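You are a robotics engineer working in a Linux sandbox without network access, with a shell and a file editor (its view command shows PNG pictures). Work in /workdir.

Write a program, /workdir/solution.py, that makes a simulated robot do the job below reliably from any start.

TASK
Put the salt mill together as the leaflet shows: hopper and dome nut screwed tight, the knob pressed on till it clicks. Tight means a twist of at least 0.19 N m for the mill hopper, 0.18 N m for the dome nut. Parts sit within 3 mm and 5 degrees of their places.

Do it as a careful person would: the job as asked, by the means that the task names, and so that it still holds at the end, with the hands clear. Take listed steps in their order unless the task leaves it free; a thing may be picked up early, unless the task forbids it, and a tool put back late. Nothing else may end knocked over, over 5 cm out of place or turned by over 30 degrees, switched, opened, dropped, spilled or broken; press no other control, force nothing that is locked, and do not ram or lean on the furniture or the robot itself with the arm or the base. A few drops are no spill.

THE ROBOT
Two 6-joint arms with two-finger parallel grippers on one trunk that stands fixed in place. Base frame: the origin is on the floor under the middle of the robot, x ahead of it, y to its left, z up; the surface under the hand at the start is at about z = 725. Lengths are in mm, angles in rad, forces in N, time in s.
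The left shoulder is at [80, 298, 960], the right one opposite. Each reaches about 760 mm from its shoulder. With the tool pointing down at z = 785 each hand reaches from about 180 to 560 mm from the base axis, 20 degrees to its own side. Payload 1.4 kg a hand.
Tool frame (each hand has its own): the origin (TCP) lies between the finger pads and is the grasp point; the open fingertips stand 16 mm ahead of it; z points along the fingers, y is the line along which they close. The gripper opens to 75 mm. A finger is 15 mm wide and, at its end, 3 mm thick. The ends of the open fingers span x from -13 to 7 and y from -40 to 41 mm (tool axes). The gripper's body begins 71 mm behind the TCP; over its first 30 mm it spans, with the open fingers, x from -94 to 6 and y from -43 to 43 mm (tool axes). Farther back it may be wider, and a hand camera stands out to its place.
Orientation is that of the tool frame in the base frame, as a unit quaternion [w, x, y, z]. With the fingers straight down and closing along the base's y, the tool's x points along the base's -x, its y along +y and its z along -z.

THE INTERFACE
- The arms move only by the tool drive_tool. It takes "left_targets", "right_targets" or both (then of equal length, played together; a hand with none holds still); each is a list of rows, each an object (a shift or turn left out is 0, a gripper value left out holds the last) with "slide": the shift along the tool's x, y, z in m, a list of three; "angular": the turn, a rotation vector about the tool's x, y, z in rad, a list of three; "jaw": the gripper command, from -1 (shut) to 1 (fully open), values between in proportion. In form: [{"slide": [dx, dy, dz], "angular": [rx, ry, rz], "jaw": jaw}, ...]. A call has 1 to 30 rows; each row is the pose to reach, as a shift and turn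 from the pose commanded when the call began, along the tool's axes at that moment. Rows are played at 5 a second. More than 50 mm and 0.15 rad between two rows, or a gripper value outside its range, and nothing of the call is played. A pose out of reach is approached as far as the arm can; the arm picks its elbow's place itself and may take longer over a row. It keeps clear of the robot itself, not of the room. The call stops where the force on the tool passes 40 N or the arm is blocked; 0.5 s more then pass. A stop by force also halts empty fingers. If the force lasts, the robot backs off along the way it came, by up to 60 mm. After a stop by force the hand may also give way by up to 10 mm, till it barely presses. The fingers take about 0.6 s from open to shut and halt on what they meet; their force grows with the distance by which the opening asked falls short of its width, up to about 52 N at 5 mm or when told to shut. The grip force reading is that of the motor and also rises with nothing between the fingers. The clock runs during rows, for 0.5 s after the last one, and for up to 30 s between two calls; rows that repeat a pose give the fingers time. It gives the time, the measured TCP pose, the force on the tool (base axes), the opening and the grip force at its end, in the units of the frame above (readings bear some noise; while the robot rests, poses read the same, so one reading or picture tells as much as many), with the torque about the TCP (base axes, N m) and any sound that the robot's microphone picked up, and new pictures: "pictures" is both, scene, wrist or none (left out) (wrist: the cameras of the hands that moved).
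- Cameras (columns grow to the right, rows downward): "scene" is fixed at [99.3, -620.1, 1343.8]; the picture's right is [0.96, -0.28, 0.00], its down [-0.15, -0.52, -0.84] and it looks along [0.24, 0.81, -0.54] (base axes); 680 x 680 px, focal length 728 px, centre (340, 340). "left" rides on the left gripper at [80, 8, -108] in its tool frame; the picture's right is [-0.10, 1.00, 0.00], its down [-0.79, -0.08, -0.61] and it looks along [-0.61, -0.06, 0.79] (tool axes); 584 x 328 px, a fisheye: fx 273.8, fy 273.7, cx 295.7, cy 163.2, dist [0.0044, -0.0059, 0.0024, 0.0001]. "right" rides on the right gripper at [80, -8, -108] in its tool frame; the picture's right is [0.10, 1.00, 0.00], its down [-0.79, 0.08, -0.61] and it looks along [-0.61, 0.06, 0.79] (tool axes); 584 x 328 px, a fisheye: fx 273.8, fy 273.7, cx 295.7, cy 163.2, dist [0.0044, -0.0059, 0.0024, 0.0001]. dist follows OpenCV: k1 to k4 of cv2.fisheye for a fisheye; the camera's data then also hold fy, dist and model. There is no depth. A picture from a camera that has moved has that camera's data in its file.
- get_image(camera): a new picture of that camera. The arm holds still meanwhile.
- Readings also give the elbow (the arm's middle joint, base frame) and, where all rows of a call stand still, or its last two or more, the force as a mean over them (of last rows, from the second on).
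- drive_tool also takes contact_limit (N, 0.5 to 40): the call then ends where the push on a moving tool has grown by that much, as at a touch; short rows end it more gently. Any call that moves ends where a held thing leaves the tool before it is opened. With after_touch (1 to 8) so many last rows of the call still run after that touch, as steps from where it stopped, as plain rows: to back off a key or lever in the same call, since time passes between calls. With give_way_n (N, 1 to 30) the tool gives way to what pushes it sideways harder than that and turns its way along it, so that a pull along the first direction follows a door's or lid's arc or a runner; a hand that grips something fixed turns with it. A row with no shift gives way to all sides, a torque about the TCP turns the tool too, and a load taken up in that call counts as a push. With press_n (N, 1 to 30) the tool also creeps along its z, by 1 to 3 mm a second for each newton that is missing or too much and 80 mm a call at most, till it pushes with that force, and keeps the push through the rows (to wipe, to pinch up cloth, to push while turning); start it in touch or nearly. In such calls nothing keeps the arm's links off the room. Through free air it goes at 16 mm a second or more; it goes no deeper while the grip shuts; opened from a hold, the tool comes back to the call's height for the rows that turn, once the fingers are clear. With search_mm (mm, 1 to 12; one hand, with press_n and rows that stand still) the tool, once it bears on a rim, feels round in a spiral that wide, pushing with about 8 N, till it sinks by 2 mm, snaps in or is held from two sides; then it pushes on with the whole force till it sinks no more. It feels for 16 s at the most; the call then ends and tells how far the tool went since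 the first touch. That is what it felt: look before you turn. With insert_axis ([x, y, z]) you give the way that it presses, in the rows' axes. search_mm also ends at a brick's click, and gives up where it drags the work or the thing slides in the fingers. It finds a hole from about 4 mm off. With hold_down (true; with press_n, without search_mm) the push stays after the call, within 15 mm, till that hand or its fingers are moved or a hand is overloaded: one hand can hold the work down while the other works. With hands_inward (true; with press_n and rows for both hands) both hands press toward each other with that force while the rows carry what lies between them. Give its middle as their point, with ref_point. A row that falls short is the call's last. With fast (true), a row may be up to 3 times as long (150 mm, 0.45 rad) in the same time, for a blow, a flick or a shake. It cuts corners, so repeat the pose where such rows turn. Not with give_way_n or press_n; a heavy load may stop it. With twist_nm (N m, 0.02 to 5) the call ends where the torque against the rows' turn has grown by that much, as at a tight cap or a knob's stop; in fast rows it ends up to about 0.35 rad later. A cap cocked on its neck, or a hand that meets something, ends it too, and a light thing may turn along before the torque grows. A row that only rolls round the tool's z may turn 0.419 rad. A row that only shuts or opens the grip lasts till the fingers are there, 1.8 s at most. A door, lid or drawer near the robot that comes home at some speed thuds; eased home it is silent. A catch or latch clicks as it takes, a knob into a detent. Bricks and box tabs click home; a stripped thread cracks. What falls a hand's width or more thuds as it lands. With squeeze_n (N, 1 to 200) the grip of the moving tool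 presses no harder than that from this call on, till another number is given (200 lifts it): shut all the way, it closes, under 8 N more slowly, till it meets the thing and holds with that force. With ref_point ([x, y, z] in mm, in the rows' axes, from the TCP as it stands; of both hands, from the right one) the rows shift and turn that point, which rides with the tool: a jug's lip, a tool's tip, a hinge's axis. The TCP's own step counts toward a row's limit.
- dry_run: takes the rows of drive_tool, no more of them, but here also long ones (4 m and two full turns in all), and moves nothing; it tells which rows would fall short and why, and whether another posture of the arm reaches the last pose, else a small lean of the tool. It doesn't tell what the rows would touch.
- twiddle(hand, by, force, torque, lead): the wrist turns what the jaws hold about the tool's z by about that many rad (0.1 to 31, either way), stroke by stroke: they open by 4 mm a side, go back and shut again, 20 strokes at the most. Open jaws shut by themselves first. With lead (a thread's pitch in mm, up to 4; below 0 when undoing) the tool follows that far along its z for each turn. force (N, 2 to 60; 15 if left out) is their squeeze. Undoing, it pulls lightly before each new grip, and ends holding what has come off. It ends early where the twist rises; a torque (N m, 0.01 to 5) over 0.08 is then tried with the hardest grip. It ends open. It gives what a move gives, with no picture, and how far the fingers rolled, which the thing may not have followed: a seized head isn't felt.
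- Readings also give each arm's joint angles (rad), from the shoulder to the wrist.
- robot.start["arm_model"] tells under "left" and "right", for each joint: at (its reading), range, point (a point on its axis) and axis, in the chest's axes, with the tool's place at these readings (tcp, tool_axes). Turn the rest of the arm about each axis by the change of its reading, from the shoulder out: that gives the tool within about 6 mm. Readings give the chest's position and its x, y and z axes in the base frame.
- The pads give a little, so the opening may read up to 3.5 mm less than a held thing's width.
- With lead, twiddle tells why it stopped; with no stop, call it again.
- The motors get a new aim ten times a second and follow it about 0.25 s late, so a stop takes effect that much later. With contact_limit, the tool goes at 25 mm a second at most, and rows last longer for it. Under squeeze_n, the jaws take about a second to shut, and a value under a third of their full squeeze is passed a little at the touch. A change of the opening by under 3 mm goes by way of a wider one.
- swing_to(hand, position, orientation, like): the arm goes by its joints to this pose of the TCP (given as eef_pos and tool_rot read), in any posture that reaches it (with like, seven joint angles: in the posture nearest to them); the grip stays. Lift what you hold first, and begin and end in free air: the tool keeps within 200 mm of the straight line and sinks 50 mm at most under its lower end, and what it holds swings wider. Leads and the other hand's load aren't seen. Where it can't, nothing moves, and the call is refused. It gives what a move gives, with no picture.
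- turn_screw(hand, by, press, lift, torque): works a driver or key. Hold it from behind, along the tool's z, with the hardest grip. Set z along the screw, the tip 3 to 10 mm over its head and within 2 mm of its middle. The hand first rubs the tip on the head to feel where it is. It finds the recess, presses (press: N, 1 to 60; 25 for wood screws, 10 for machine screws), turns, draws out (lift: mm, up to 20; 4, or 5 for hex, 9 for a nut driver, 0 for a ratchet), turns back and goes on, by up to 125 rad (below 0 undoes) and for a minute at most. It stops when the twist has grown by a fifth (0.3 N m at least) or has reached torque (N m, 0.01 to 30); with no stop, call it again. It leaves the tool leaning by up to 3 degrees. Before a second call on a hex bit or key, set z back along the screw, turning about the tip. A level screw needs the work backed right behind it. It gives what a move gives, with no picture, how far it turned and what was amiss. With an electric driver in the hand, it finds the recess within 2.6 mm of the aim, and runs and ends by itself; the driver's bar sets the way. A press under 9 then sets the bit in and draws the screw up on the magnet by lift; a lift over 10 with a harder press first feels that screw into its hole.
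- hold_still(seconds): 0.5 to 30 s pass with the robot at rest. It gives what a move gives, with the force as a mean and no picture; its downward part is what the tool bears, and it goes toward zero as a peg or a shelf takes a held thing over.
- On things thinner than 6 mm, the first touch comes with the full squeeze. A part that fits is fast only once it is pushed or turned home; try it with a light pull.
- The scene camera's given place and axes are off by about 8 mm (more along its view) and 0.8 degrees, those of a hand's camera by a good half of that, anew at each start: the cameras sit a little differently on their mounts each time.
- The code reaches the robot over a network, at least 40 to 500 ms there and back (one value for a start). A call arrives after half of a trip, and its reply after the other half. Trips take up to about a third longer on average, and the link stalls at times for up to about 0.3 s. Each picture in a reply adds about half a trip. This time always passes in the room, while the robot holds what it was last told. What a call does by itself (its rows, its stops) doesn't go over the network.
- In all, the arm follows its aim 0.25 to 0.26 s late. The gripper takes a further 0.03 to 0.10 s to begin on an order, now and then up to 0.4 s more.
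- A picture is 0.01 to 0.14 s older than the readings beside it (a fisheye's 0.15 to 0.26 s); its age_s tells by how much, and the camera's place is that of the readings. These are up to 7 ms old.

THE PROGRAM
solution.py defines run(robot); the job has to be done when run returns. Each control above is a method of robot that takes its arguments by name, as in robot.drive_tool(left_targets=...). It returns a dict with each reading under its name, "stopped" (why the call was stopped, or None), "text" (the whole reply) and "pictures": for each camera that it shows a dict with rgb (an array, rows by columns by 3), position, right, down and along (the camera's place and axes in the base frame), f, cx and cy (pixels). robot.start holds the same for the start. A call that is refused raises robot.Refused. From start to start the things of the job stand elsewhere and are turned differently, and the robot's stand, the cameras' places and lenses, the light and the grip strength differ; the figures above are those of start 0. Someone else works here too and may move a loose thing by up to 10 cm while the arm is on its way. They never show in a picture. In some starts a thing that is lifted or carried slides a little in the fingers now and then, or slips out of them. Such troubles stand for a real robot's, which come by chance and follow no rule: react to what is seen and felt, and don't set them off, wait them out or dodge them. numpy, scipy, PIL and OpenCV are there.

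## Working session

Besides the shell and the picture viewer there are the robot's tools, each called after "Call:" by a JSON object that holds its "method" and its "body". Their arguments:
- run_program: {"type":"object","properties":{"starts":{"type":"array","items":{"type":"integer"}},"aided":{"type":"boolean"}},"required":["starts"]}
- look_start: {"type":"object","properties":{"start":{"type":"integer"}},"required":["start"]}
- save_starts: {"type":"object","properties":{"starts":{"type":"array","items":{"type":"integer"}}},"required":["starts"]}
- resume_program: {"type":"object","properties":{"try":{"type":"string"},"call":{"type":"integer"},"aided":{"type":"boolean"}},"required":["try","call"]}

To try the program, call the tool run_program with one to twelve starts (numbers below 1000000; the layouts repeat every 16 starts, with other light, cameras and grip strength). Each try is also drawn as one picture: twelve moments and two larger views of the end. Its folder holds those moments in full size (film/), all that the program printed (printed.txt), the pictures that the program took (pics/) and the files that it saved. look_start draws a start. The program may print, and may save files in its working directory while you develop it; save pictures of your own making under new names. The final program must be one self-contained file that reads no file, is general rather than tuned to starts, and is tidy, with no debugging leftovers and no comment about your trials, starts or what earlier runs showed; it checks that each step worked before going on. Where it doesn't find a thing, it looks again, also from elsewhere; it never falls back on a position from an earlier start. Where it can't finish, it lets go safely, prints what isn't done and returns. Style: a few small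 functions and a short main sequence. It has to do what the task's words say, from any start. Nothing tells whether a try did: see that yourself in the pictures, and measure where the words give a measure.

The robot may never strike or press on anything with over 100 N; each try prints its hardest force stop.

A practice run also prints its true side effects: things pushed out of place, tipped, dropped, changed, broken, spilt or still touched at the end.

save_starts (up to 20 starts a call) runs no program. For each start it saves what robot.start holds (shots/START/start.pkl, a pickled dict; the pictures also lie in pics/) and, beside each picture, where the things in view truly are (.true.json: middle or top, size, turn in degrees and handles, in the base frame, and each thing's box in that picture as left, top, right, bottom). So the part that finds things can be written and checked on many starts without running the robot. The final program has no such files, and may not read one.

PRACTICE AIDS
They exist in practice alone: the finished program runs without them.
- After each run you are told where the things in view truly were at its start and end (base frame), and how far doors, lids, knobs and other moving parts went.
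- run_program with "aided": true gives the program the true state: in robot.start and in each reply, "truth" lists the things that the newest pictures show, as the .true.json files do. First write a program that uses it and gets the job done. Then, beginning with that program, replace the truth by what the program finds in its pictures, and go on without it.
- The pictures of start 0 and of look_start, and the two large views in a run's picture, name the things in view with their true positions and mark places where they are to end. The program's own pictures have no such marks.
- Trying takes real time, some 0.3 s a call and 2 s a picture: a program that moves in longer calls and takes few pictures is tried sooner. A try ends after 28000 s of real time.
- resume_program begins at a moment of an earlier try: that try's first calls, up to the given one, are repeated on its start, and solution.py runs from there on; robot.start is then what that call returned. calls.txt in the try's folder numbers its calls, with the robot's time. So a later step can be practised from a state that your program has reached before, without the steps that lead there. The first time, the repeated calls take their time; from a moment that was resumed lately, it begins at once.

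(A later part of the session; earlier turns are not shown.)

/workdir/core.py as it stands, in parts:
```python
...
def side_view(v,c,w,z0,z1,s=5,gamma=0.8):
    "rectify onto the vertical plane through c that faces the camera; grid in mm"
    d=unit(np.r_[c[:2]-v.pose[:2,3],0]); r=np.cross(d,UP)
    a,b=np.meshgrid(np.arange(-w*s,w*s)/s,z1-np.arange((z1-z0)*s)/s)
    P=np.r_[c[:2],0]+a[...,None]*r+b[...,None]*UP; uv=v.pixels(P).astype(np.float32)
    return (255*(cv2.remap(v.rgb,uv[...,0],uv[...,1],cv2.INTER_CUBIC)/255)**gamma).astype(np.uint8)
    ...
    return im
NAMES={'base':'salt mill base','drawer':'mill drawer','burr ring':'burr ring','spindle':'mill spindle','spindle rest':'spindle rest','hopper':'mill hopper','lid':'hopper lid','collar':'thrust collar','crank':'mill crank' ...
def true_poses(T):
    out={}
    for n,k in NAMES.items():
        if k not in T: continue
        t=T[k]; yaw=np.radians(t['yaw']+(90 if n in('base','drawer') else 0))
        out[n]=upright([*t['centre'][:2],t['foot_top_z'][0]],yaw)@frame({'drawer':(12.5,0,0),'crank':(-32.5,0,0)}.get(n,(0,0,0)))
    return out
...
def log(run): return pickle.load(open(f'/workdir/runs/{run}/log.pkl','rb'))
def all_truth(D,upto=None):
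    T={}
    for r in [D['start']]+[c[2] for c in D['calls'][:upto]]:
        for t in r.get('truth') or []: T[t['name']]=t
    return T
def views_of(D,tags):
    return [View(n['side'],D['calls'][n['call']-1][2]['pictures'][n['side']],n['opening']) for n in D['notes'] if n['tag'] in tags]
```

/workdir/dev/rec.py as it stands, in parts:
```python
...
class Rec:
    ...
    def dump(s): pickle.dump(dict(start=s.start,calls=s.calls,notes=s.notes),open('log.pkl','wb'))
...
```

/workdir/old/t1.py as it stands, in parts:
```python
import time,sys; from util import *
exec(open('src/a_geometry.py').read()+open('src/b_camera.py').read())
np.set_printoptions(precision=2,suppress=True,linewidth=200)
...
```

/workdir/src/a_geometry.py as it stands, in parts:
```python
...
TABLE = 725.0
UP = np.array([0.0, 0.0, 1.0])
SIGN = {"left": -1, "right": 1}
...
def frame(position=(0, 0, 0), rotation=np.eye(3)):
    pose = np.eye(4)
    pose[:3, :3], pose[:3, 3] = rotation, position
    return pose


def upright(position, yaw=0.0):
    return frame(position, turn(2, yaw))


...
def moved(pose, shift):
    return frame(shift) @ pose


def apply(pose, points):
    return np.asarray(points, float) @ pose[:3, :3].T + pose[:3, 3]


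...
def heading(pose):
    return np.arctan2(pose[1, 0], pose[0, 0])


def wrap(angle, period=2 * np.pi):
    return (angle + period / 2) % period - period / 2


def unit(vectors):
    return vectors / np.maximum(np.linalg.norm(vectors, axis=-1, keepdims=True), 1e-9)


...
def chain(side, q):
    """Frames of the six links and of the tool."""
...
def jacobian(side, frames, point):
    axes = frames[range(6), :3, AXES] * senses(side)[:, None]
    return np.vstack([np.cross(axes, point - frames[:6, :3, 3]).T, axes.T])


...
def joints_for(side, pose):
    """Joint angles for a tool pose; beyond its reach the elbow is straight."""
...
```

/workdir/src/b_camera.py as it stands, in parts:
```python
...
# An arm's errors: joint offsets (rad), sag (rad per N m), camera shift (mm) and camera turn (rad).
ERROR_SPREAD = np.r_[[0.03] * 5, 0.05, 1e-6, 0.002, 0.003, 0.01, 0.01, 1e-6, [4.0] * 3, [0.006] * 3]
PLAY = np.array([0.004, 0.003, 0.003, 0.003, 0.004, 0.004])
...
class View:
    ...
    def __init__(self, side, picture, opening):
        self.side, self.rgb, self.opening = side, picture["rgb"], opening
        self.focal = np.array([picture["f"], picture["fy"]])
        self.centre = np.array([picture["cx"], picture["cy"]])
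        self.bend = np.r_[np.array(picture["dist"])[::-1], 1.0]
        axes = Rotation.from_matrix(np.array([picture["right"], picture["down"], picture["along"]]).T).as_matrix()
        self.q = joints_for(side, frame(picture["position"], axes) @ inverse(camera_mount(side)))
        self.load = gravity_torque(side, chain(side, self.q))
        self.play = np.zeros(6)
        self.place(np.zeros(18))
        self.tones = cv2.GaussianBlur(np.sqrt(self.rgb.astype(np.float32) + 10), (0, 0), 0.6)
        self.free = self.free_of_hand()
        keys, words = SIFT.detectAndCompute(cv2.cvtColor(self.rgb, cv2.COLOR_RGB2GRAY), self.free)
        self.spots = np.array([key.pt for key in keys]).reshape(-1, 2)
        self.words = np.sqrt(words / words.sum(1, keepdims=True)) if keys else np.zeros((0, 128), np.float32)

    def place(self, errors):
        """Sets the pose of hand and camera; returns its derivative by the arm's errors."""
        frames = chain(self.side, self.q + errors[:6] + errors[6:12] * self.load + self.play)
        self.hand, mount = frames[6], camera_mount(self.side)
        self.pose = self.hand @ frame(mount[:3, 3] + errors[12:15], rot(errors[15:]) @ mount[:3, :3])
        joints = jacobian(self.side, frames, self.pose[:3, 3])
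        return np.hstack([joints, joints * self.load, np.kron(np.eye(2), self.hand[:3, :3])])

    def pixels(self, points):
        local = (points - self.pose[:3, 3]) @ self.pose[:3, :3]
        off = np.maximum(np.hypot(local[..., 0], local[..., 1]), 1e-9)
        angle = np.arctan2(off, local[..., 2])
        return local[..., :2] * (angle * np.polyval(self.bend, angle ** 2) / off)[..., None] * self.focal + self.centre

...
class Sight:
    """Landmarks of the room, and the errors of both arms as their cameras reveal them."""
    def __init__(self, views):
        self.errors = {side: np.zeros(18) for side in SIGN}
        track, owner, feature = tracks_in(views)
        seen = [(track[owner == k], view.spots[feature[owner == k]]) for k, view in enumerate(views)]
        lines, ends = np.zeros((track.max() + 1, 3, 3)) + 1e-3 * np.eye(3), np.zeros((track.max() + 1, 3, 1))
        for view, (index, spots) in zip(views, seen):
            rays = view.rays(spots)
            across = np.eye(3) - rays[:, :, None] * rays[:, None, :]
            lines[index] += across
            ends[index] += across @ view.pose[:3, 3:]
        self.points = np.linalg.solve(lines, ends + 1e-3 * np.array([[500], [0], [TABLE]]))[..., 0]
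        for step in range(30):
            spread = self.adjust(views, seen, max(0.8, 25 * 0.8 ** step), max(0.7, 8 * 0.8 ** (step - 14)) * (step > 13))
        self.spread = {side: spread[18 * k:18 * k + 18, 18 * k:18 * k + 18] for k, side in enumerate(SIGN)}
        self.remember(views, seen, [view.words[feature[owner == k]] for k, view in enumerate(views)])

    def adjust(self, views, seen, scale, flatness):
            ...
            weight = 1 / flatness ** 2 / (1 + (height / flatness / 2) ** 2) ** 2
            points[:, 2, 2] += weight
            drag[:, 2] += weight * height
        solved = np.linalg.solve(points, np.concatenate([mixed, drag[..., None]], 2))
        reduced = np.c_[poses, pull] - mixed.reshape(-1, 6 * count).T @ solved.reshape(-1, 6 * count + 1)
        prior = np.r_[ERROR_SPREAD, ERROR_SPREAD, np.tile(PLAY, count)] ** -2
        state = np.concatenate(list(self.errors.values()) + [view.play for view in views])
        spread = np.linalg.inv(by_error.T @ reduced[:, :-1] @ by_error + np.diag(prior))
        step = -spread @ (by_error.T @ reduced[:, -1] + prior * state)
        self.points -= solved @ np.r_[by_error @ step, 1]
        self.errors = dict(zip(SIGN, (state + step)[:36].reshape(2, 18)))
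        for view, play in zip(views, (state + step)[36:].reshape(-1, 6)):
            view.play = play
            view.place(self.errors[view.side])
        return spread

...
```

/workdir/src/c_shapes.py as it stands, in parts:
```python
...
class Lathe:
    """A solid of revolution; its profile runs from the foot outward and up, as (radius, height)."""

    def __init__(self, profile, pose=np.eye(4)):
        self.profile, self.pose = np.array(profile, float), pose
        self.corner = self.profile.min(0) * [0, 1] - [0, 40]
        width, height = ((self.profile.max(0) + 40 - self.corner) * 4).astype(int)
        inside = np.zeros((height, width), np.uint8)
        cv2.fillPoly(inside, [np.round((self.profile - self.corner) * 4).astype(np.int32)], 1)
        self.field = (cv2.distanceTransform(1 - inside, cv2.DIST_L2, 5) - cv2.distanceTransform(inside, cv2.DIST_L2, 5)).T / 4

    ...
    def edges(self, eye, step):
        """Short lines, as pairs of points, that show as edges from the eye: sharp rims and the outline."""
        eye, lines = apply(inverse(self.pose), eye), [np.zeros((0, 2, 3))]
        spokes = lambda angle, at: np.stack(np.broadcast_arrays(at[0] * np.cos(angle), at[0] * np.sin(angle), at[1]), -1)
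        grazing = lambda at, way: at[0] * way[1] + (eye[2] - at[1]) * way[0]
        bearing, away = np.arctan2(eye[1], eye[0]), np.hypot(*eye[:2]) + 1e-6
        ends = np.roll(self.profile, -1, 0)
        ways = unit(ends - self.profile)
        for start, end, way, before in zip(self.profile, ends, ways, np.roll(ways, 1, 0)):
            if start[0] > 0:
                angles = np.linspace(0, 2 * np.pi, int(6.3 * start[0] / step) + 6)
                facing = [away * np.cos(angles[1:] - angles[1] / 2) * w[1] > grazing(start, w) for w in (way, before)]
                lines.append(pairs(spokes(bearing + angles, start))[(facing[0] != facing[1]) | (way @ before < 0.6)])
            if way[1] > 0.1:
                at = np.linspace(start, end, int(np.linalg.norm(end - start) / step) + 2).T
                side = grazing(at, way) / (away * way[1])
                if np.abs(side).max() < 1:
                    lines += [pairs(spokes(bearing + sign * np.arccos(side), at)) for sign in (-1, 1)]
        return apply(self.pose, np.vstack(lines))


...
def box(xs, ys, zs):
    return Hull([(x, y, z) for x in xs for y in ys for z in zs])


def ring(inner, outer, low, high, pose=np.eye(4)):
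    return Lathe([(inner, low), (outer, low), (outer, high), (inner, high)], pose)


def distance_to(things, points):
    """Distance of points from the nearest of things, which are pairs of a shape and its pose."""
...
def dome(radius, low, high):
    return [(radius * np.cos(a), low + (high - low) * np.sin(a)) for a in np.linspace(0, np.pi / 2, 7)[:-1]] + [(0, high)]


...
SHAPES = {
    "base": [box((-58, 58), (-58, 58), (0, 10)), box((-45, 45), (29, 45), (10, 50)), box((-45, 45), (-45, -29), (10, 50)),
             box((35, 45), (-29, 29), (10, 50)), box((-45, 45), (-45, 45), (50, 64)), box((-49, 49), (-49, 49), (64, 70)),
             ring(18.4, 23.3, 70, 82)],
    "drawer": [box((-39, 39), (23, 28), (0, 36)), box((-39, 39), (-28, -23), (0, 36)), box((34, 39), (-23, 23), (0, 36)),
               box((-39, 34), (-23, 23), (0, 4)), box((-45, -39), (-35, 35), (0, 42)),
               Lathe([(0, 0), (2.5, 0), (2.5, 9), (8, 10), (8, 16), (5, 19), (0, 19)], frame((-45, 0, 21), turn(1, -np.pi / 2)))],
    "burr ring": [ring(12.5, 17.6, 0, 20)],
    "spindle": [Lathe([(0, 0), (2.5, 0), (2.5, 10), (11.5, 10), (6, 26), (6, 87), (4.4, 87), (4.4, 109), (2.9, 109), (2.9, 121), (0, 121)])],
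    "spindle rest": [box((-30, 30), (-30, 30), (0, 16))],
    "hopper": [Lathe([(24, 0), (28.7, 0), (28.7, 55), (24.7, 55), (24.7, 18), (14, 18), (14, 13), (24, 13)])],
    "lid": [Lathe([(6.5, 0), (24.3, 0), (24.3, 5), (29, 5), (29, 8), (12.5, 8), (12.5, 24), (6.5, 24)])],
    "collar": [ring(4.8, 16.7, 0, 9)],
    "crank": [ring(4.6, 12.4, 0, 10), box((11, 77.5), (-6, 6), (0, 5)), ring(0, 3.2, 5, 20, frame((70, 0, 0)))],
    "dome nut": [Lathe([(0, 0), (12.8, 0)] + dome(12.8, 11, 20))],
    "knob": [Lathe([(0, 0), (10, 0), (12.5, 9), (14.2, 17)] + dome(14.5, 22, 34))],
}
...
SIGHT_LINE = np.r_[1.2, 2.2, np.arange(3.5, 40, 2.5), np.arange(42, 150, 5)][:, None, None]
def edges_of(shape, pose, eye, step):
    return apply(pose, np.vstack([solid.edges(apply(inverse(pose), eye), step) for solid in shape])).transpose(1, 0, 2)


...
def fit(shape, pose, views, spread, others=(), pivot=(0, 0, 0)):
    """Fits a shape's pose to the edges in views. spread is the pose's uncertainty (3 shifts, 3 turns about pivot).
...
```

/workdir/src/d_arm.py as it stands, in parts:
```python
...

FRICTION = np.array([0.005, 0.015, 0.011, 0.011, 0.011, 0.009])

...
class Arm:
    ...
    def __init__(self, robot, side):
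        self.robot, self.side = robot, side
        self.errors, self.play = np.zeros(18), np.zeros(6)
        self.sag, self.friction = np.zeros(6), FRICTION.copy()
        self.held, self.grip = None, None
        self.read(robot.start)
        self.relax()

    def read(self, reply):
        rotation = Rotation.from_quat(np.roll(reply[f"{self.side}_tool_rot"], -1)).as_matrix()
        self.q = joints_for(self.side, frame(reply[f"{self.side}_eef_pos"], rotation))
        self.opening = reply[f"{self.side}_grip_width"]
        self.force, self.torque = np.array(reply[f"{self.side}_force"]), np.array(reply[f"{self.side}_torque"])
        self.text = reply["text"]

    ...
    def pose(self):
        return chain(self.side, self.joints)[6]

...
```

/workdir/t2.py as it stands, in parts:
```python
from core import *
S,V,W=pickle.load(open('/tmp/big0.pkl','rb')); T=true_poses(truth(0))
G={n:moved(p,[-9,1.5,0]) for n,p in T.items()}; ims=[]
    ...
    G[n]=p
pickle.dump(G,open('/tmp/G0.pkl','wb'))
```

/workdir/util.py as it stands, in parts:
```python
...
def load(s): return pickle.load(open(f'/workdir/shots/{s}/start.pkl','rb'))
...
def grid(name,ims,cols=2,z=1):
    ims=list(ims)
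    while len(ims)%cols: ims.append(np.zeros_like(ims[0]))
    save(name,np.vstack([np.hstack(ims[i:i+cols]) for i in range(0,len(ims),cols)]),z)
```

```bash
cd /workdir; cat > t.py <<'EOF'
from core import *
S,V,W=pickle.load(open('/tmp/big0.pkl','rb')); G=pickle.load(open('/tmp/G0.pkl','rb'))
def heat(n,R,z0,z1,s=10,solid=0):
    c=G[n][:3,3].copy(); c[2]=724.6+(6 if n=='spindle' else 0)
    vs=sorted([v for v in W+V if v.free[tuple(np.clip(v.pixels(c+[0,0,z1-3]).astype(int)[::-1],0,[327,583]))] or np.linalg.norm(v.pose[:3,3]-c)<190],key=lambda v:np.linalg.norm(v.pose[:3,3]-c))[:9]
    r,z=np.meshgrid(np.arange(0,R,0.2),np.arange(z1,z0,-0.2)); H=0; N=1e-6
    for v in vs:
        gx=cv2.Scharr(v.tones,-1,1,0)/32; gy=cv2.Scharr(v.tones,-1,0,1)/32
        for a in np.arange(0,6.28,0.15):
            P=c+np.stack([r*np.cos(a),r*np.sin(a),z],-1); uv=v.pixels(P); t=unit(v.pixels(P+0.1*np.array([-np.sin(a),np.cos(a),0]))-uv); uv=uv.astype(np.float32)
            g=np.linalg.norm(cv2.remap(gx,uv,None,1)*t[...,1:]-cv2.remap(gy,uv,None,1)*t[...,:1],axis=2)
            H=H+g/(g+0.4); N+=1
    H=H/N; H=H-0.8*cv2.GaussianBlur(H,(0,0),6); H=np.clip((H-np.percentile(H,30))/(H.max()-np.percentile(H,30)),0,1)
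    im=cv2.resize(cv2.applyColorMap((H*255).astype(np.uint8),cv2.COLORMAP_INFERNO)[...,::-1],None,fx=s/5,fy=s/5,interpolation=cv2.INTER_CUBIC).copy()
    for x in range(0,int(R),5):
        for y in range(int(np.ceil(z0/5))*5,int(z1),5): cv2.circle(im,(int(x*s),int((z1-y)*s)),1,(0,255,0),-1)
    for y in range(int(np.ceil(z0/5))*5,int(z1),5): cv2.putText(im,str(y),(2,int((z1-y)*s)),0,0.35,(255,255,255))
    cv2.polylines(im,[((SHAPES[n][solid].profile*[1,-1]+[0,z1])*s).astype(np.int32)],True,(0,255,255),1)
    pk=np.argwhere((H==cv2.dilate(H,np.ones((9,9))))&(H>0.4)); print(n,[(round(r[i,j],1),round(z[i,j],1),round(H[i,j],2)) for i,j in pk if r[i,j]>1.5][:14].__repr__().replace('np.float64','').replace('np.float32',''))
    out=np.zeros((420,350,3),np.uint8); out[:im.shape[0],:im.shape[1]]=im[:420,:350]; return out
grid('a',[heat('burr ring',23,-3,25,14),heat('hopper',35,-3,58,6.8),heat('lid',34,-3,28,10),heat('collar',22,-3,14,15),heat('dome nut',18,-3,24,15),heat('knob',20,-3,38,10),heat('base',29,58,88,12,6),heat('crank',18,-3,15,18)],4)
EOF
python3 t.py
```

```text
burr ring [((12.4), (18.4), (1.0)), ((17.6), (17.6), (0.83))]
hopper [((25.2), (54.4), (1.0)), ((28.6), (54.4), (0.71))]
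lid [((1.8), (24.0), (0.42)), ((6.8), (21.6), (1.0)), ((13.0), (20.8), (0.8)), ((13.2), (7.8), (0.51)), ((28.6), (6.8), (0.72))]
collar [((2.8), (14.0), (0.41)), ((5.0), (9.6), (1.0)), ((16.0), (9.0), (0.92)), ((3.6), (4.8), (0.5)), ((17.0), (1.6), (0.44))]
dome nut [((2.6), (20.6), (0.43)), ((5.4), (20.2), (0.52)), ((6.6), (18.8), (0.42)), ((5.8), (17.0), (0.56)), ((11.6), (13.6), (0.56)), ((1.8), (12.4), (0.67)), ((13.0), (11.4), (0.66)), ((2.4), (10.0), (0.67)), ((5.0), (9.2), (0.47)), ((1.8), (8.0), (0.67)), ((13.4), (7.0), (0.41)), ((13.6), (1.2), (0.72))]
knob [((10.2), (29.2), (0.88)), ((12.0), (26.6), (0.85)), ((14.4), (23.2), (0.75)), ((2.2), (22.0), (0.63)), ((15.0), (20.6), (0.69)), ((14.2), (11.8), (0.54)), ((13.2), (8.4), (0.51)), ((12.4), (5.6), (0.44)), ((12.2), (4.4), (0.44)), ((14.0), (1.6), (0.41)), ((11.2), (0.2), (0.58)), ((14.8), (-1.6), (0.48)), ((9.6), (-2.8), (1.0))]
base [((19.6), (80.0), (0.86)), ((22.4), (79.8), (0.85)), ((23.8), (78.8), (0.93)), ((18.0), (78.2), (0.83)), ((20.8), (75.2), (0.5)), ((17.4), (74.2), (0.42)), ((1.8), (71.4), (0.52)), ((23.6), (70.0), (0.45)), ((3.6), (69.2), (1.0)), ((22.6), (68.8), (0.44)), ((21.6), (67.8), (0.44)), ((2.6), (62.6), (0.4))]
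crank [((4.2), (12.8), (0.52)), ((4.2), (10.2), (1.0)), ((12.0), (10.2), (0.81))]
```

View /workdir/v/a.png

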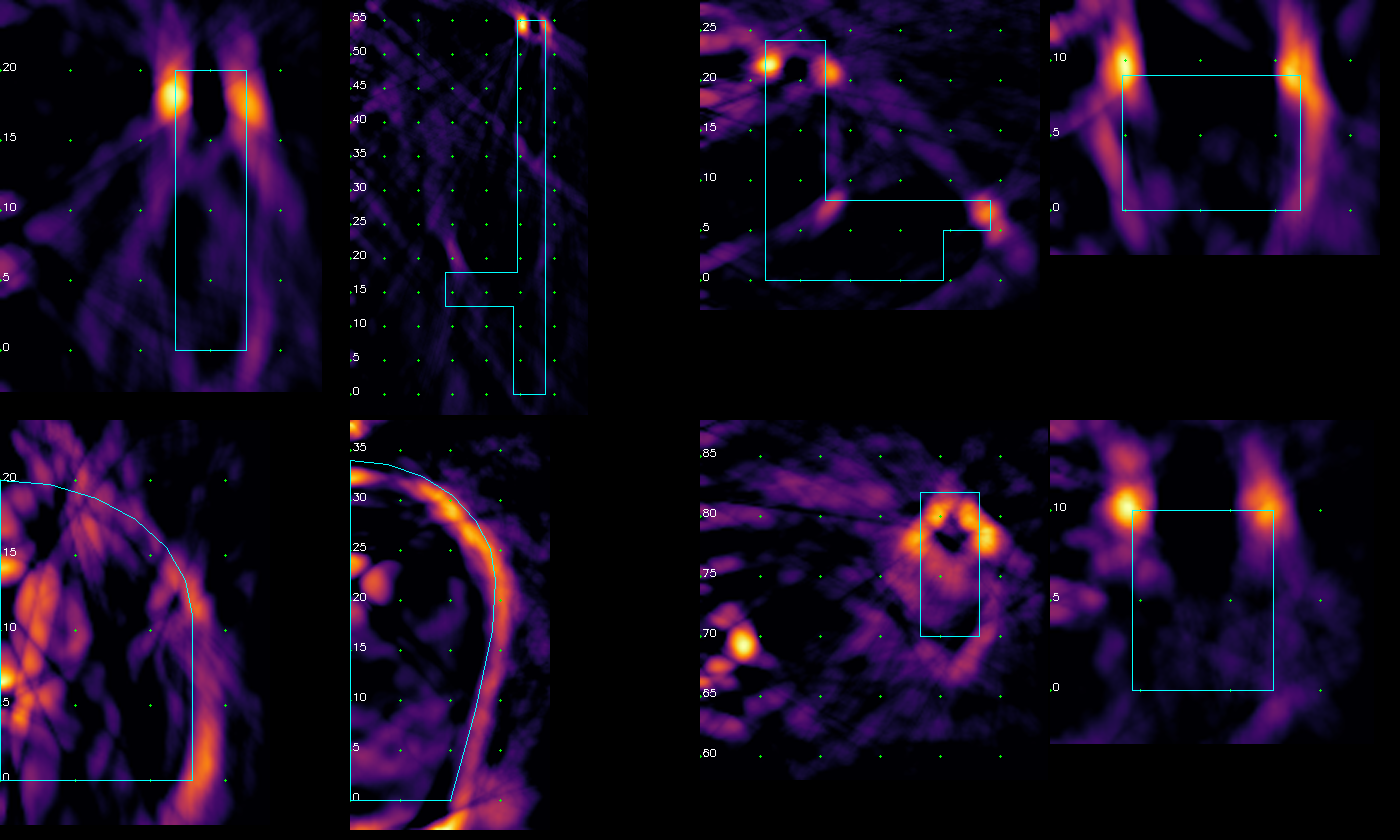

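```bash
cd /workdir; python3 - <<'EOF'
s=open('src/c_shapes.py').read()
s=s.replace('ring(18.4, 23.3, 70, 82)]','Lathe([(18.2, 70), (23.7, 70), (23.7, 80.7), (22.4, 82), (19.5, 82), (18.2, 80.7)], sharp=0.8)]')
s=s.replace('def __init__(self, profile, pose=np.eye(4)):\n        self.profile, self.pose = np.array(profile, float), pose','def __init__(self, profile, pose=np.eye(4), sharp=0.6):\n        self.profile, self.pose, self.sharp = np.array(profile, float), pose, sharp')
s=s.replace('way @ before < 0.6','way @ before < self.sharp')
s=s.replace('ring(12.5, 17.6, 0, 20)','ring(12.4, 17.7, 0, 20)')
s=s.replace('Lathe([(24, 0), (28.7, 0), (28.7, 55), (24.7, 55), (24.7, 18), (14, 18), (14, 13), (24, 13)])','ring(25.1, 28.7, 0, 55)')
s=s.replace('Lathe([(6.5, 0), (24.3, 0), (24.3, 5), (29, 5), (29, 8), (12.5, 8), (12.5, 24), (6.5, 24)])','Lathe([(6.8, 0), (24.3, 0), (24.3, 5), (28.8, 5), (28.8, 9), (13, 9), (13, 23.5), (6.8, 23.5)])')
s=s.replace('ring(4.8, 16.7, 0, 9)','ring(5, 16.6, 0, 8.8)')
s=s.replace('ring(4.6, 12.4, 0, 10)','ring(4.4, 12.2, 0, 10)')
s=s.replace('[(0, 0), (12.8, 0)] + dome(12.8, 11, 20)','[(0, 0), (13.1, 0)] + dome(13.1, 10, 20)')
s=s.replace('[(0, 0), (10, 0), (12.5, 9), (14.2, 17)] + dome(14.5, 22, 34)','[(0, 0), (10.6, 0), (13, 9), (14.5, 17)] + dome(14.8, 22, 34)')
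s=s.replace('box((-30, 30), (-30, 30), (0, 16))','box((-30, 30), (-30, 30), (0, 15.7))')
open('src/c_shapes.py','w').write(s)
s=open('src/b_camera.py').read()
s=s.replace('ERROR_SPREAD = np.r_[[0.03] * 5, 0.05, 1e-6, 0.002, 0.003, 0.01, 0.01, 1e-6, [4.0] * 3, [0.006] * 3]',
'USUAL_ERRORS = np.r_[np.zeros(7), 0.0008, 0.001, 0.008, 0.01, np.zeros(7)]\nERROR_SPREAD = np.r_[0.03, 0.01, 0.01, 0.04, 0.04, 0.06, 1e-6, 0.0005, 0.001, 0.004, 0.005, 1e-6, [4.0] * 3, [0.006] * 3]')
s=s.replace('self.place(np.zeros(18))','self.place(USUAL_ERRORS)').replace('{side: np.zeros(18) for side in SIGN}','{side: USUAL_ERRORS for side in SIGN}')
s=s.replace('''        step = -spread @ (by_error.T @ reduced[:, -1] + prior * state)''','''        step = -spread @ (by_error.T @ reduced[:, -1] + prior * (state - np.r_[USUAL_ERRORS, USUAL_ERRORS, np.zeros(6 * count)]))''')
open('src/b_camera.py','w').write(s)
s=open('src/d_arm.py').read()
s=s.replace('np.zeros(18), np.zeros(6)','USUAL_ERRORS, np.zeros(6)').replace('[0.005, 0.015, 0.011, 0.011, 0.011, 0.009]','[0.004, 0.022, 0.015, 0.0145, 0.0118, 0.0133]')
open('src/d_arm.py','w').write(s)
EOF
cat > src/e_find.py <<'EOF'


# ---------------------------------------------------------------- finding things on the table

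CELL = 1.5


class Plan:
    """The edges that several views agree on, as maps seen from above, one for each height."""

    def __init__(self, views, low, high):
        self.views, self.maps = views, {}
        self.grid = np.stack(np.meshgrid(*[np.arange(a, b, CELL) for a, b in zip(low, high)], indexing="ij"), -1)

    def edges_at(self, height):
        if height not in self.maps:
            points = np.dstack([self.grid, np.full(self.grid.shape[:2], TABLE + height)])[::4, ::4]
            size = np.array(points.shape[1::-1]) * 4
            stretch = lambda coarse: cv2.warpAffine(coarse.astype(np.float32), np.eye(2, 3) * 4, size, borderMode=cv2.BORDER_REPLICATE)
            total, weights = 0, 0.3
            for view in self.views:
                pixels, offset = stretch(view.pixels(points)), view.pose[:3, 3] - points
                weight = stretch(offset[..., 2] * 300 ** 2 / np.linalg.norm(offset, axis=2) ** 3).clip(0, 2)
                weight *= cv2.remap(view.free, pixels, None, cv2.INTER_NEAREST)
                tones = cv2.remap(view.tones, pixels, None, cv2.INTER_LINEAR)
                slope = cv2.Sobel(tones, -1, 0, 1) + 1j * cv2.Sobel(tones, -1, 1, 0)
                total = total + weight * (slope ** 2).sum(2) / ((np.abs(slope) ** 2).sum(2) + 9)
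                weights = weights + weight
            self.maps[height] = cv2.GaussianBlur((total / weights).view(np.float32).reshape(*size[::-1], 2), (0, 0), 0.8)
        return self.maps[height]

    def candidates(self, shape, poses, count):
        """The likeliest places of a shape that rests on the table in one of the given poses."""
        best, which = np.zeros(self.grid.shape[:2], np.float32), np.zeros(self.grid.shape[:2], int)
        for k, pose in enumerate(poses):
            starts, ends = edges_of(shape, pose, np.array([9.0, 5, 3000]), 4.5)
            points, along = (starts + ends) / 2, (ends - starts) @ [1, 1j, 0]
            seen = (np.abs(along) > 1.5) & (distance_to([(shape, pose)], points + SIGHT_LINE * UP) > -0.6).all(0)
            seen &= distance_to([(shape, pose)], points + 3 * UP) > 0.5
            score = np.zeros_like(best)
            for point, way in zip(points[seen], -(along[seen] / np.abs(along[seen])) ** 2):
                shift = np.c_[np.eye(2), -point[1::-1] / CELL]
                agreement = cv2.transform(self.edges_at(5 * round(point[2] / 5)), np.array([[way.real, way.imag]]))
                score += cv2.warpAffine(agreement, shift, score.shape[::-1], flags=cv2.INTER_NEAREST)
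            score /= seen.sum()
            which[score > best] = k
            best = np.maximum(best, score)
        peaks = np.argwhere((best == cv2.dilate(best, np.ones((13, 13)))) & (best > 0))
        peaks = peaks[np.argsort(-best[tuple(peaks.T)])[:count]]
        return [(best[i, j], moved(poses[which[i, j]], (*self.grid[i, j], TABLE))) for i, j in peaks]
EOF
cat > t.py <<'EOF'
from core import *
for s in (0,6,9):
    D=log(f'009_start{s}'); V=views_of(D,('p1','p2'))
    S=Sight(V)
    for side in SIGN: print('  ',side,S.errors[side][:12]*1000,S.errors[side][12:15],S.errors[side][15:]*1000)
    pickle.dump((S,V),open(f'/tmp/cal{s}.pkl','wb'))
EOF
python3 t.py; cat > t2.py <<'EOF'
from core import *
YAWS={'base':np.arange(-8,9,4),'drawer':np.arange(0,360,6),'crank':np.arange(0,360,5),'spindle rest':np.arange(0,90,6)}
for s in (0,6,9):
    S,V=pickle.load(open(f'/tmp/cal{s}.pkl','rb')); T=true_poses(all_truth(log(f'009_start{s}'))); B=T['base'][:3,3]
    P=Plan(V,B[:2]+[-270,-320],B[:2]+[120,360])
    for n in SHAPES:
        if n=='spindle': continue
        t=time.time(); C=P.candidates(SHAPES[n],[upright((0,0,0),np.radians(a)) for a in YAWS.get(n,[0])],4)
        def near(p):
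            k=min(T,key=lambda k:np.linalg.norm((T[k]-p)[:2,3])); return k if np.linalg.norm((T[k]-p)[:2,3])<25 else '-'
        print(s,n,'%.1fs'%(time.time()-t),(C[0][1]-T[n])[:2,3],'%.0f'%np.degrees(wrap(heading(C[0][1])-heading(T[n]))) if n in YAWS else '',[(round(float(q),2),near(p)) for q,p in C])
EOF
python3 t2.py
```

```text
   left [  3.95  -2.32   1.28  37.73   1.83 -61.01   0.     0.8    1.04   8.45  11.1   -0.  ] [-3.71 -1.2   3.63] [ 3.53 -4.96  0.88]
   right [16.19 -3.58 -0.84 34.65 51.63 95.31  0.    0.92  1.3   8.34 12.9  -0.  ] [ 2.87  3.08 -1.96] [ 5.69 -3.74  0.04]
   left [26.33 -7.5  -1.04 22.36 11.88 26.92  0.    0.79  0.93  8.77 11.39 -0.  ] [-5.91 -1.72  1.6 ] [-4.06 -8.62  0.1 ]
   right [-25.1    0.51   0.78  69.18  -7.61 -47.97   0.     0.57   1.22  11.18  11.69  -0.  ] [-1.73  7.23  1.08] [ 2.69 -1.41 -2.46]
   left [ 40.01   2.34  -0.65 -40.44  38.02   9.89   0.     0.86   0.83   5.25  12.57  -0.  ] [-6.35  2.77  1.25] [ 2.49 -7.83 -0.98]
   right [-13.48   6.3   -5.48  26.92  26.37 -14.49   0.     0.72   0.83   7.67  14.22  -0.  ] [ 10.15   2.05 -11.23] [ 7.11  3.13 -0.9 ]
0 base 2.2s [-15.   -0.5] 0 [(0.56, 'base'), (0.13, '-'), (0.11, '-'), (0.09, '-')]
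0 drawer 9.0s [-12.95   1.02] 2 [(0.53, 'drawer'), (0.2, '-'), (0.16, '-'), (0.16, '-')]
0 burr ring 0.0s [-14.5  -1. ]  [(0.75, 'burr ring'), (0.33, 'lid'), (0.25, 'dome nut'), (0.25, 'knob')]
0 spindle rest 0.9s [-14.   -1.5] 92 [(0.44, 'spindle'), (0.3, 'drawer'), (0.29, 'drawer'), (0.28, '-')]
0 hopper 0.4s [-13.5   0. ]  [(0.74, 'hopper'), (0.19, 'drawer'), (0.18, '-'), (0.18, 'base')]
0 lid 0.1s [-16.5   0.5]  [(0.56, 'lid'), (0.3, 'burr ring'), (0.26, 'hopper'), (0.2, 'knob')]
0 collar 0.0s [-14.   1.]  [(0.63, 'collar'), (0.51, 'burr ring'), (0.36, 'crank'), (0.35, 'dome nut')]
0 crank 4.2s [-12.     1.92] -3 [(0.52, 'crank'), (0.31, 'dome nut'), (0.28, '-'), (0.28, '-')]<string>:698: RuntimeWarning: invalid value encountered in divide
Traceback (most recent call last):
  File "/workdir/t2.py", line 11, in <module>
    print(s,n,'%.1fs'%(time.time()-t),(C[0][1]-T[n])[:2,3],'%.0f'%np.degrees(wrap(heading(C[0][1])-heading(T[n]))) if n in YAWS else '',[(round(float(q),2),near(p)) for q,p in C])
                                       ~^^^
IndexError: list index out of range
```

```bash
cd /workdir; sed -i 's/\[4.0\] \* 3, \[0.006\] \* 3\]/6, 4, 6, [0.006] * 3]/' src/b_camera.py; python3 - <<'EOF'
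s=open('src/e_find.py').read()
s=s.replace('''            self.maps[height] = cv2.GaussianBlur((total / weights).view(np.float32).reshape(*size[::-1], 2), (0, 0), 0.8)
''','''            self.maps[height] = [np.pad(cv2.GaussianBlur(part / weights, (0, 0), 0.8), MARGIN) for part in (total.real, total.imag)]
''').replace('CELL = 1.5','CELL, MARGIN = 1.5, 90')
s=s.replace('''            seen &= distance_to([(shape, pose)], points + 3 * UP) > 0.5
''','''            seen &= distance_to([(shape, pose)], points + 9 * UP) > 0.5
''')
s=s.replace('''                shift = np.c_[np.eye(2), -point[1::-1] / CELL]
                agreement = cv2.transform(self.edges_at(5 * round(point[2] / 5)), np.array([[way.real, way.imag]]))
                score += cv2.warpAffine(agreement, shift, score.shape[::-1], flags=cv2.INTER_NEAREST)
''','''                i, j = np.round(point[:2] / CELL).astype(int) + MARGIN
                for edges, factor in zip(self.edges_at(5 * round(point[2] / 5)), (way.real, way.imag)):
                    cv2.scaleAdd(edges[i:i + score.shape[0], j:j + score.shape[1]], factor, score, score)
''')
open('src/e_find.py','w').write(s)
EOF
python3 t2.py
```

```text
0 base 1.7s [-13.5  -0.5] 0 [(0.54, 'base'), (0.13, '-'), (0.11, '-'), (0.1, '-')]
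0 drawer 3.7s [-12.95   1.02] 2 [(0.49, 'drawer'), (0.19, 'hopper'), (0.17, '-'), (0.16, '-')]
0 burr ring 0.0s [-14.5  -1. ]  [(0.75, 'burr ring'), (0.33, 'lid'), (0.25, 'dome nut'), (0.25, 'knob')]
0 spindle rest 0.4s [-14.   -1.5] 92 [(0.44, 'spindle'), (0.3, 'drawer'), (0.29, 'drawer'), (0.28, '-')]
0 hopper 0.3s [-13.5   0. ]  [(0.74, 'hopper'), (0.19, 'drawer'), (0.18, '-'), (0.18, 'base')]
0 lid 0.3s [-16.5   0.5]  [(0.58, 'lid'), (0.31, 'hopper'), (0.27, 'burr ring'), (0.18, '-')]
0 collar 0.0s [-14.   1.]  [(0.63, 'collar'), (0.51, 'burr ring'), (0.36, 'crank'), (0.35, 'dome nut')]
0 crank 1.4s [-13.5    1.92] 2 [(0.53, 'crank'), (0.34, '-'), (0.34, '-'), (0.33, '-')]
0 dome nut 0.0s [ 76.5 133.5]  [(0.63, 'burr ring'), (0.56, 'crank'), (0.56, 'dome nut'), (0.38, 'collar')]
0 knob 0.0s [-139.  343.]  [(0.76, 'burr ring'), (0.39, 'lid'), (0.35, 'knob'), (0.32, 'dome nut')]
6 base 1.6s [-13.5 -12.5] 0 [(0.5, 'base'), (0.13, '-'), (0.11, '-'), (0.09, '-')]
6 drawer 3.5s [-10.3   -9.35] -2 [(0.47, 'drawer'), (0.18, '-'), (0.14, '-'), (0.14, '-')]
6 burr ring 0.0s [-15.5 -14. ]  [(0.53, 'burr ring'), (0.29, 'lid'), (0.25, 'collar'), (0.24, '-')]
6 spindle rest 0.4s [-12. -14.] 177 [(0.44, 'spindle'), (0.29, '-'), (0.24, 'drawer'), (0.24, '-')]
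6 hopper 0.3s [-16.5  -8.5]  [(0.73, 'hopper'), (0.18, '-'), (0.17, '-'), (0.16, '-')]
6 lid 0.3s [-16.5 -11. ]  [(0.58, 'lid'), (0.28, 'hopper'), (0.18, '-'), (0.16, 'burr ring')]
6 collar 0.0s [-18.5  -7.5]  [(0.63, 'collar'), (0.38, 'burr ring'), (0.3, 'dome nut'), (0.3, 'crank')]
6 crank 1.4s [-14.08  -8.2 ] -2 [(0.51, 'crank'), (0.33, '-'), (0.33, '-'), (0.32, '-')]
6 dome nut 0.0s [-94.  253.5]  [(0.53, 'crank'), (0.47, 'dome nut'), (0.46, 'burr ring'), (0.37, 'collar')]
6 knob 0.0s [183.5 335. ]  [(0.53, 'burr ring'), (0.35, 'lid'), (0.32, 'spindle'), (0.3, 'collar')]
9 base 1.7s [ -6. -11.] 0 [(0.37, 'base'), (0.1, '-'), (0.09, '-'), (0.09, 'knob')]
9 drawer 3.7s [-2.12 -7.74] -4 [(0.43, 'drawer'), (0.17, '-'), (0.16, 'dome nut'), (0.16, '-')]
9 burr ring 0.0s [ -7.  -11.5]  [(0.43, 'burr ring'), (0.33, 'knob'), (0.31, 'lid'), (0.26, '-')]
9 spindle rest 0.6s [-159.  -202.5] 152 [(0.32, 'drawer'), (0.25, 'spindle'), (0.23, '-'), (0.22, 'dome nut')]
9 hopper 0.4s [ -2.5 -10. ]  [(0.49, 'hopper'), (0.21, 'base'), (0.17, '-'), (0.16, '-')]
9 lid 0.4s [-7.  -8.5]  [(0.48, 'lid'), (0.21, 'dome nut'), (0.19, 'hopper'), (0.18, 'knob')]
9 collar 0.0s [ -4.5 282. ]  [(0.46, 'burr ring'), (0.38, 'collar'), (0.29, 'dome nut'), (0.29, 'lid')]
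9 crank 1.5s [ -9.65 -11.75] -5 [(0.4, 'crank'), (0.35, '-'), (0.33, '-'), (0.33, '-')]
9 dome nut 0.0s [171.  178.5]  [(0.63, 'burr ring'), (0.45, 'dome nut'), (0.43, 'spindle'), (0.42, 'crank')]
9 knob 0.0s [211.5 188.5]  [(0.47, 'burr ring'), (0.41, 'knob'), (0.38, 'lid'), (0.27, 'drawer')]
```

```bash
cd /workdir; cat > t2.py <<'EOF'
from core import *
def inside(shape):
    P=np.random.default_rng(0).uniform([-65,-65,0],[80,65,125],(60000,3)); return P[distance_to([(shape,np.eye(4))],P)<-1][:80]
def tint(view,points):
    px=view.pixels(points); ok=(np.abs(px-view.centre)<view.centre-6).all(1); px=px[ok].astype(int); ok=view.free[px[:,1],px[:,0]]>0
    if ok.sum()<len(points)*0.4: return None
    return np.median(np.log(view.tones[px[ok,1],px[ok,0]])*2,0)
for s,off in ((0,(-13.5,0.5)),(6,(-14,-10)),(9,(-6,-10))):
    S,V=pickle.load(open(f'/tmp/cal{s}.pkl','rb')); T=true_poses(all_truth(log(f'009_start{s}')))
    G={n:moved(p,[*off,0]) for n,p in T.items()}
    for n in G:
        vs=sorted([v for v in V if tint(v,apply(G[n],inside(SHAPES[n]))) is not None],key=lambda v:np.linalg.norm(v.pose[:3,3]-G[n][:3,3]))[:6]
        oth=[(SHAPES[k],G[k]) for k in G if k!=n]; sp=np.array([3,3,1.5,0,0,0.03*(n in('base','drawer','crank','spindle rest'))])
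        t=time.time(); p,q=fit(SHAPES[n],G[n],vs,sp,oth); t=time.time()-t
        tab=np.c_[np.random.default_rng(0).uniform(-90,90,(200,2)),np.zeros(200)]+[*p[:2,3],725]
        C=np.array([tint(v,apply(p,inside(SHAPES[n])))-tint(v,tab) for v in vs if tint(v,tab) is not None]); C=np.c_[C[:,0]-C[:,1],C[:,2]-C[:,1],C[:,1]]
        print(s,'%-12s'%n,(p-T[n])[:3,3],'q %.2f t %.1f'%(q,t),np.median(C,0),C.std(0))
EOF
python3 t2.py | sort -k2,3 -s
```

```text
0 base         [-12.6    0.11  -1.44] q 0.52 t 3.7 [ 0.03  0.05 -0.08] [0.05 0.05 0.06]
0 burr ring    [-13.01  -0.35  -2.8 ] q 0.83 t 0.3 [-0.17  0.24  0.05] [0.05 0.07 0.02]
0 drawer       [-12.69   0.26  -1.21] q 0.69 t 1.2 [ 0.03 -0.06 -0.17] [0.06 0.05 0.2 ]Traceback (most recent call last):
  File "/workdir/t2.py", line 12, in <module>
    vs=sorted([v for v in V if tint(v,apply(G[n],inside(SHAPES[n]))) is not None],key=lambda v:np.linalg.norm(v.pose[:3,3]-G[n][:3,3]))[:6]
                               ~~~~^^^^^^^^^^^^^^^^^^^^^^^^^^^^^^^^^
  File "/workdir/t2.py", line 5, in tint
    px=view.pixels(points); ok=(np.abs(px-view.centre)<view.centre-6).all(1); px=px[ok].astype(int); ok=view.free[px[:,1],px[:,0]]>0
                                                                                                        ~~~~~~~~~^^^^^^^^^^^^^^^^^
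IndexError: index 584 is out of bounds for axis 1 with size 584
```

```bash
cd /workdir; python3 - <<'EOF'
s=open('t2.py').read()
s=s.replace("ok=(np.abs(px-view.centre)<view.centre-6).all(1)","ok=(np.abs(px-[292,164])<[285,158]).all(1)")
s=s.replace("tab=np.c_[np.random.default_rng(0).uniform(-90,90,(200,2)),np.zeros(200)]+[*p[:2,3],725]","tab=np.c_[np.random.default_rng(0).uniform([-220,-260],[80,280],(400,2)),np.zeros(400)]+[*G['base'][:2,3],725]")
s=s.replace("len(points)*0.4","min(60,len(points)*0.6)")
open('t2.py','w').write(s)
EOF
python3 t2.py | sort -k2,2 -s
```

```text
0 base         [-12.61   0.19  -1.49] q 0.52 t 3.4 [-0.18  0.28 -0.61] [0.06 0.14 0.16]
6 base         [-13.28 -12.37  -0.24] q 0.52 t 3.6 [-0.18  0.2  -0.49] [0.06 0.12 0.22]
0 burr ring    [-13.01  -0.36  -2.76] q 0.82 t 0.3 [-0.16  0.27 -0.01] [0.04 0.1  0.12]
6 burr ring    [-11.46 -14.09  -2.97] q 0.83 t 0.3 [-0.21  0.2  -0.04] [0.08 0.11 0.28]
0 collar       [-13.4   -0.03  -0.13] q 0.79 t 0.3 [ 0.62  0.31 -0.49] [0.19 0.03 0.23]
6 collar       [-17.5   -8.19  -0.7 ] q 0.83 t 0.2 [ 0.7   0.34 -0.69] [0.09 0.01 0.09]
0 crank        [-12.84   1.83  -0.8 ] q 0.66 t 0.4 [-0.22  0.36  0.15] [0.02 0.02 0.1 ]
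6 crank        [-13.59  -8.62  -0.33] q 0.59 t 0.5 [-0.2   0.42  0.1 ] [0.03 0.05 0.15]
0 dome nut     [-12.82   0.39  -0.92] q 0.66 t 0.2 [ 0.03 -0.45 -0.19] [0.02 0.03 0.08]
6 dome nut     [-18.1  -10.64  -0.8 ] q 0.67 t 0.2 [ 0.01 -0.46 -0.18] [0.05 0.09 0.24]
0 drawer       [-12.71   0.38  -1.27] q 0.70 t 1.2 [ 0.04 -0.04 -0.4 ] [0.04 0.07 0.12]
6 drawer       [-10.64  -9.53  -0.69] q 0.69 t 1.4 [ 0.04  0.01 -0.41] [0.05 0.06 0.13]
0 hopper       [-12.74  -0.43  -1.33] q 0.67 t 0.5 [ 0.4  -0.31 -0.62] [0.14 0.19 0.23]
6 hopper       [-15.64  -9.01  -0.78] q 0.66 t 0.5 [ 0.38 -0.4  -0.64] [0.07 0.1  0.21]
0 knob         [-12.23   0.24  -1.96] q 0.74 t 0.2 [-0.07 -0.05  0.28] [0.02 0.13 0.16]
6 knob         [-18.26  -9.93   0.69] q 0.65 t 0.2 [-0.06  0.05  0.17] [0.01 0.01 0.09]
0 lid          [-13.4    0.39  -2.75] q 0.77 t 0.6 [-0.25  0.36 -0.85] [0.03 0.14 0.28]
6 lid          [-15.93 -11.76  -1.09] q 0.73 t 0.7 [-0.28  0.34 -0.66] [0.05 0.08 0.3 ]
0 spindle      [-12.25   0.32  -2.05] q 0.58 t 0.4 [-0.05  0.09 -0.14] [0.04 0.06 0.15]
0 spindle rest [-13.07   0.05  -2.5 ] q 0.82 t 0.3 [-0.07  0.06  0.15] [0.02 0.05 0.21]
6 spindle      [ -9.61 -13.02  -1.58] q 0.53 t 0.4 [-0.05  0.11 -0.24] [0.03 0.06 0.16]
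6 spindle rest [ -9.96 -13.07  -2.7 ] q 0.81 t 0.3 [-0.09  0.05  0.11] [0.03 0.04 0.23]Traceback (most recent call last):
  File "/workdir/t2.py", line 16, in <module>
    C=np.array([tint(v,apply(p,inside(SHAPES[n])))-tint(v,tab) for v in vs if tint(v,tab) is not None]); C=np.c_[C[:,0]-C[:,1],C[:,2]-C[:,1],C[:,1]]
                ~~~~~~~~~~~~~~~~~~~~~~~~~~~~~~~~~~^~~~~~~~~~~~
TypeError: unsupported operand type(s) for -: 'NoneType' and 'float'
```

```bash
cd /workdir; cat > t2.py <<'EOF'
from core import *
for s in (0,6,9):
    S,V=pickle.load(open(f'/tmp/cal{s}.pkl','rb')); D=log(f'009_start{s}')
    N=[n for n in D['notes'] if n['tag'] in('p1','p2')]
    W=np.array([np.sign(n['aim']-n['q']) for n in N]); P=np.array([v.play for v in V])*1000; L=np.array([v.load for v in V])
    for side in SIGN:
        m=np.array([v.side==side for v in V]); w=W[m]-W[m].mean(0); b=(w*P[m]).sum(0)/(w*w).sum(0)
        print(s,side,'slope',b,'std',P[m].std(0),'res',(P[m]-b*w).std(0))
print(L.mean(0),L.std(0))
EOF
python3 t2.py
```

```text
0 left slope [-2.33 -1.17 -0.34 -0.24 -1.73 -1.89] std [2.67 1.61 1.74 1.   2.34 2.35] res [1.31 1.23 1.71 0.98 1.58 1.64]
0 right slope [-1.37 -0.61  0.79 -0.23 -2.09 -0.84] std [2.13 1.44 1.22 1.2  2.3  1.23] res [1.63 1.33 0.99 1.18 0.97 0.97]
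6 left slope [-2.24 -0.59  0.37  0.25 -1.57 -0.86] std [2.5  1.12 0.74 0.94 1.83 1.14] res [1.13 1.02 0.66 0.91 0.93 0.85]
6 right slope [-2.02 -1.02 -0.26 -0.8  -1.28 -1.2 ] std [2.68 1.07 1.03 1.51 1.83 2.12] res [1.77 0.72 1.01 1.3  1.31 1.83]
9 left slope [-2.39 -1.12 -0.13 -0.63 -2.48 -1.49] std [2.58 1.66 1.4  1.83 2.54 2.09] res [0.99 1.42 1.4  1.73 0.86 1.53]
9 right slope [-2.34 -0.86 -0.22 -0.49 -2.7  -1.02] std [3.11 1.02 0.85 1.86 3.37 1.47] res [2.05 0.67 0.82 1.8  2.03 1.16]
[ 0.    7.94  5.6   0.52  0.   -0.  ] [0.   1.87 0.28 0.27 0.12 0.  ]
```

```bash
cd /workdir; cat > t2.py <<'EOF'
from core import *
for s in (0,6,9):
    D=log(f'009_start{s}')
    for side in SIGN:
        X=[];Y=[]
        for n in D['notes']:
            if n['tag']=='go' and n['side']==side:
                r=D['calls'][n['call']-1][2]; F=chain(side,n['q']); J=jacobian(side,F,F[6,:3,3]); J[:3]/=1000
                X.append(n['aim']-n['q']); Y.append(J.T@np.r_[r[side+'_force'],r[side+'_torque']])
        X=np.array(X);Y=np.array(Y); out=[]
        for j in range(6):
            A=np.c_[X[:,j],np.ones(len(X))]; c=np.linalg.lstsq(A,Y[:,j],rcond=None)[0]; out.append('%6.1f %5.2f(%.2f)'%(c[0],c[1],(Y[:,j]-A@c).std()))
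        print(s,side,*out)
D=pickle.load(open('runs/008_start0/log.pkl','rb'))['mov']
for m in D[4:]:
    q=joints_for('left',frame(m['p'],m['R'])); a=joints_for('left',frame(m['cp'],m['cR'])); F=chain('left',q); J=jacobian('left',F,F[6,:3,3]); J[:3]/=1000
    print((a-q)*1000,J.T@np.r_[m['F'],m['T']])
EOF
python3 t2.py
```

```text
0 left  -38.0 -0.00(0.23)  -20.2  0.11(1.04)  -76.0  0.39(0.84)   33.6  0.41(0.86)    0.6 -0.01(0.10)   -7.0  0.00(0.04)
0 right  -52.1 -0.01(0.27)  -13.3 -0.07(0.94)  -78.3 -0.12(1.01)   38.8  0.10(0.99)   -1.9 -0.05(0.12)   -4.4  0.01(0.06)
6 left  -32.9  0.02(0.28)    2.8 -0.16(1.03)  -98.2  0.05(0.94)   49.9  0.11(1.07)    2.0 -0.02(0.11)   -4.7  0.00(0.06)
6 right  -43.0  0.08(0.32)    1.1 -0.07(1.10) -100.4  0.09(0.96)   85.0  0.32(0.95)   -6.6 -0.03(0.12)   -3.4  0.00(0.06)
9 left  -39.1  0.02(0.26)   -1.1 -0.09(1.10)  -96.9  0.32(0.50)   67.6  0.34(0.81)   -0.0 -0.00(0.09)   -5.0  0.01(0.06)
9 right  -43.8 -0.02(0.25)   -2.4  0.01(1.13)  -88.4  0.19(1.06)   55.3  0.24(0.90)   -1.3 -0.03(0.12)   -4.6 -0.00(0.06)
[-4.62 22.    3.77 -4.86  1.78 -7.84] [ 0.32 -1.33 -0.55  0.17 -0.06  0.06]
[ 18.73 -14.84  22.77  32.47   8.74  20.04] [-1.85 -1.25 -2.49 -1.55  0.31 -0.22]
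[ 38.84 -17.74  22.46  56.62 -18.75   5.36] [-3.08 -0.86 -2.96 -2.12  0.56 -0.01]
[ 51.17 -17.73  26.25  69.67 -54.57   2.53] [-2.95 -0.9  -3.04 -2.22  0.62  0.07]
[ 55.12 -15.5   31.51  71.43 -99.31  12.3 ] [-3.92 -0.54 -2.44 -1.87  1.11 -0.06]
[  45.78  -14.92   31.81   75.75 -122.73   22.56] [-3.29 -1.32 -2.84 -1.76  1.25 -0.15]
[ 39.   -19.14  28.1   68.41 -70.7    8.04] [-2.34 -0.35 -2.23 -1.76  0.57  0.1 ]
[ 39.32 -18.19  20.81  74.38 -69.4    4.03] [-2.07  1.66 -1.55 -1.88  0.64  0.01]
[ -6.37   5.04 -21.91  26.79 -42.44 -49.83] [-0.06  1.82  2.58  1.29  0.22  0.3 ]
[ -3.61   5.44 -12.45   9.55  -6.68 -12.33] [0.02 1.   2.02 1.17 0.01 0.02]
[ -2.3  -20.94 -15.53  35.64  -4.01  -9.67] [ 0.07  0.68  0.53  0.05 -0.03  0.03]
```

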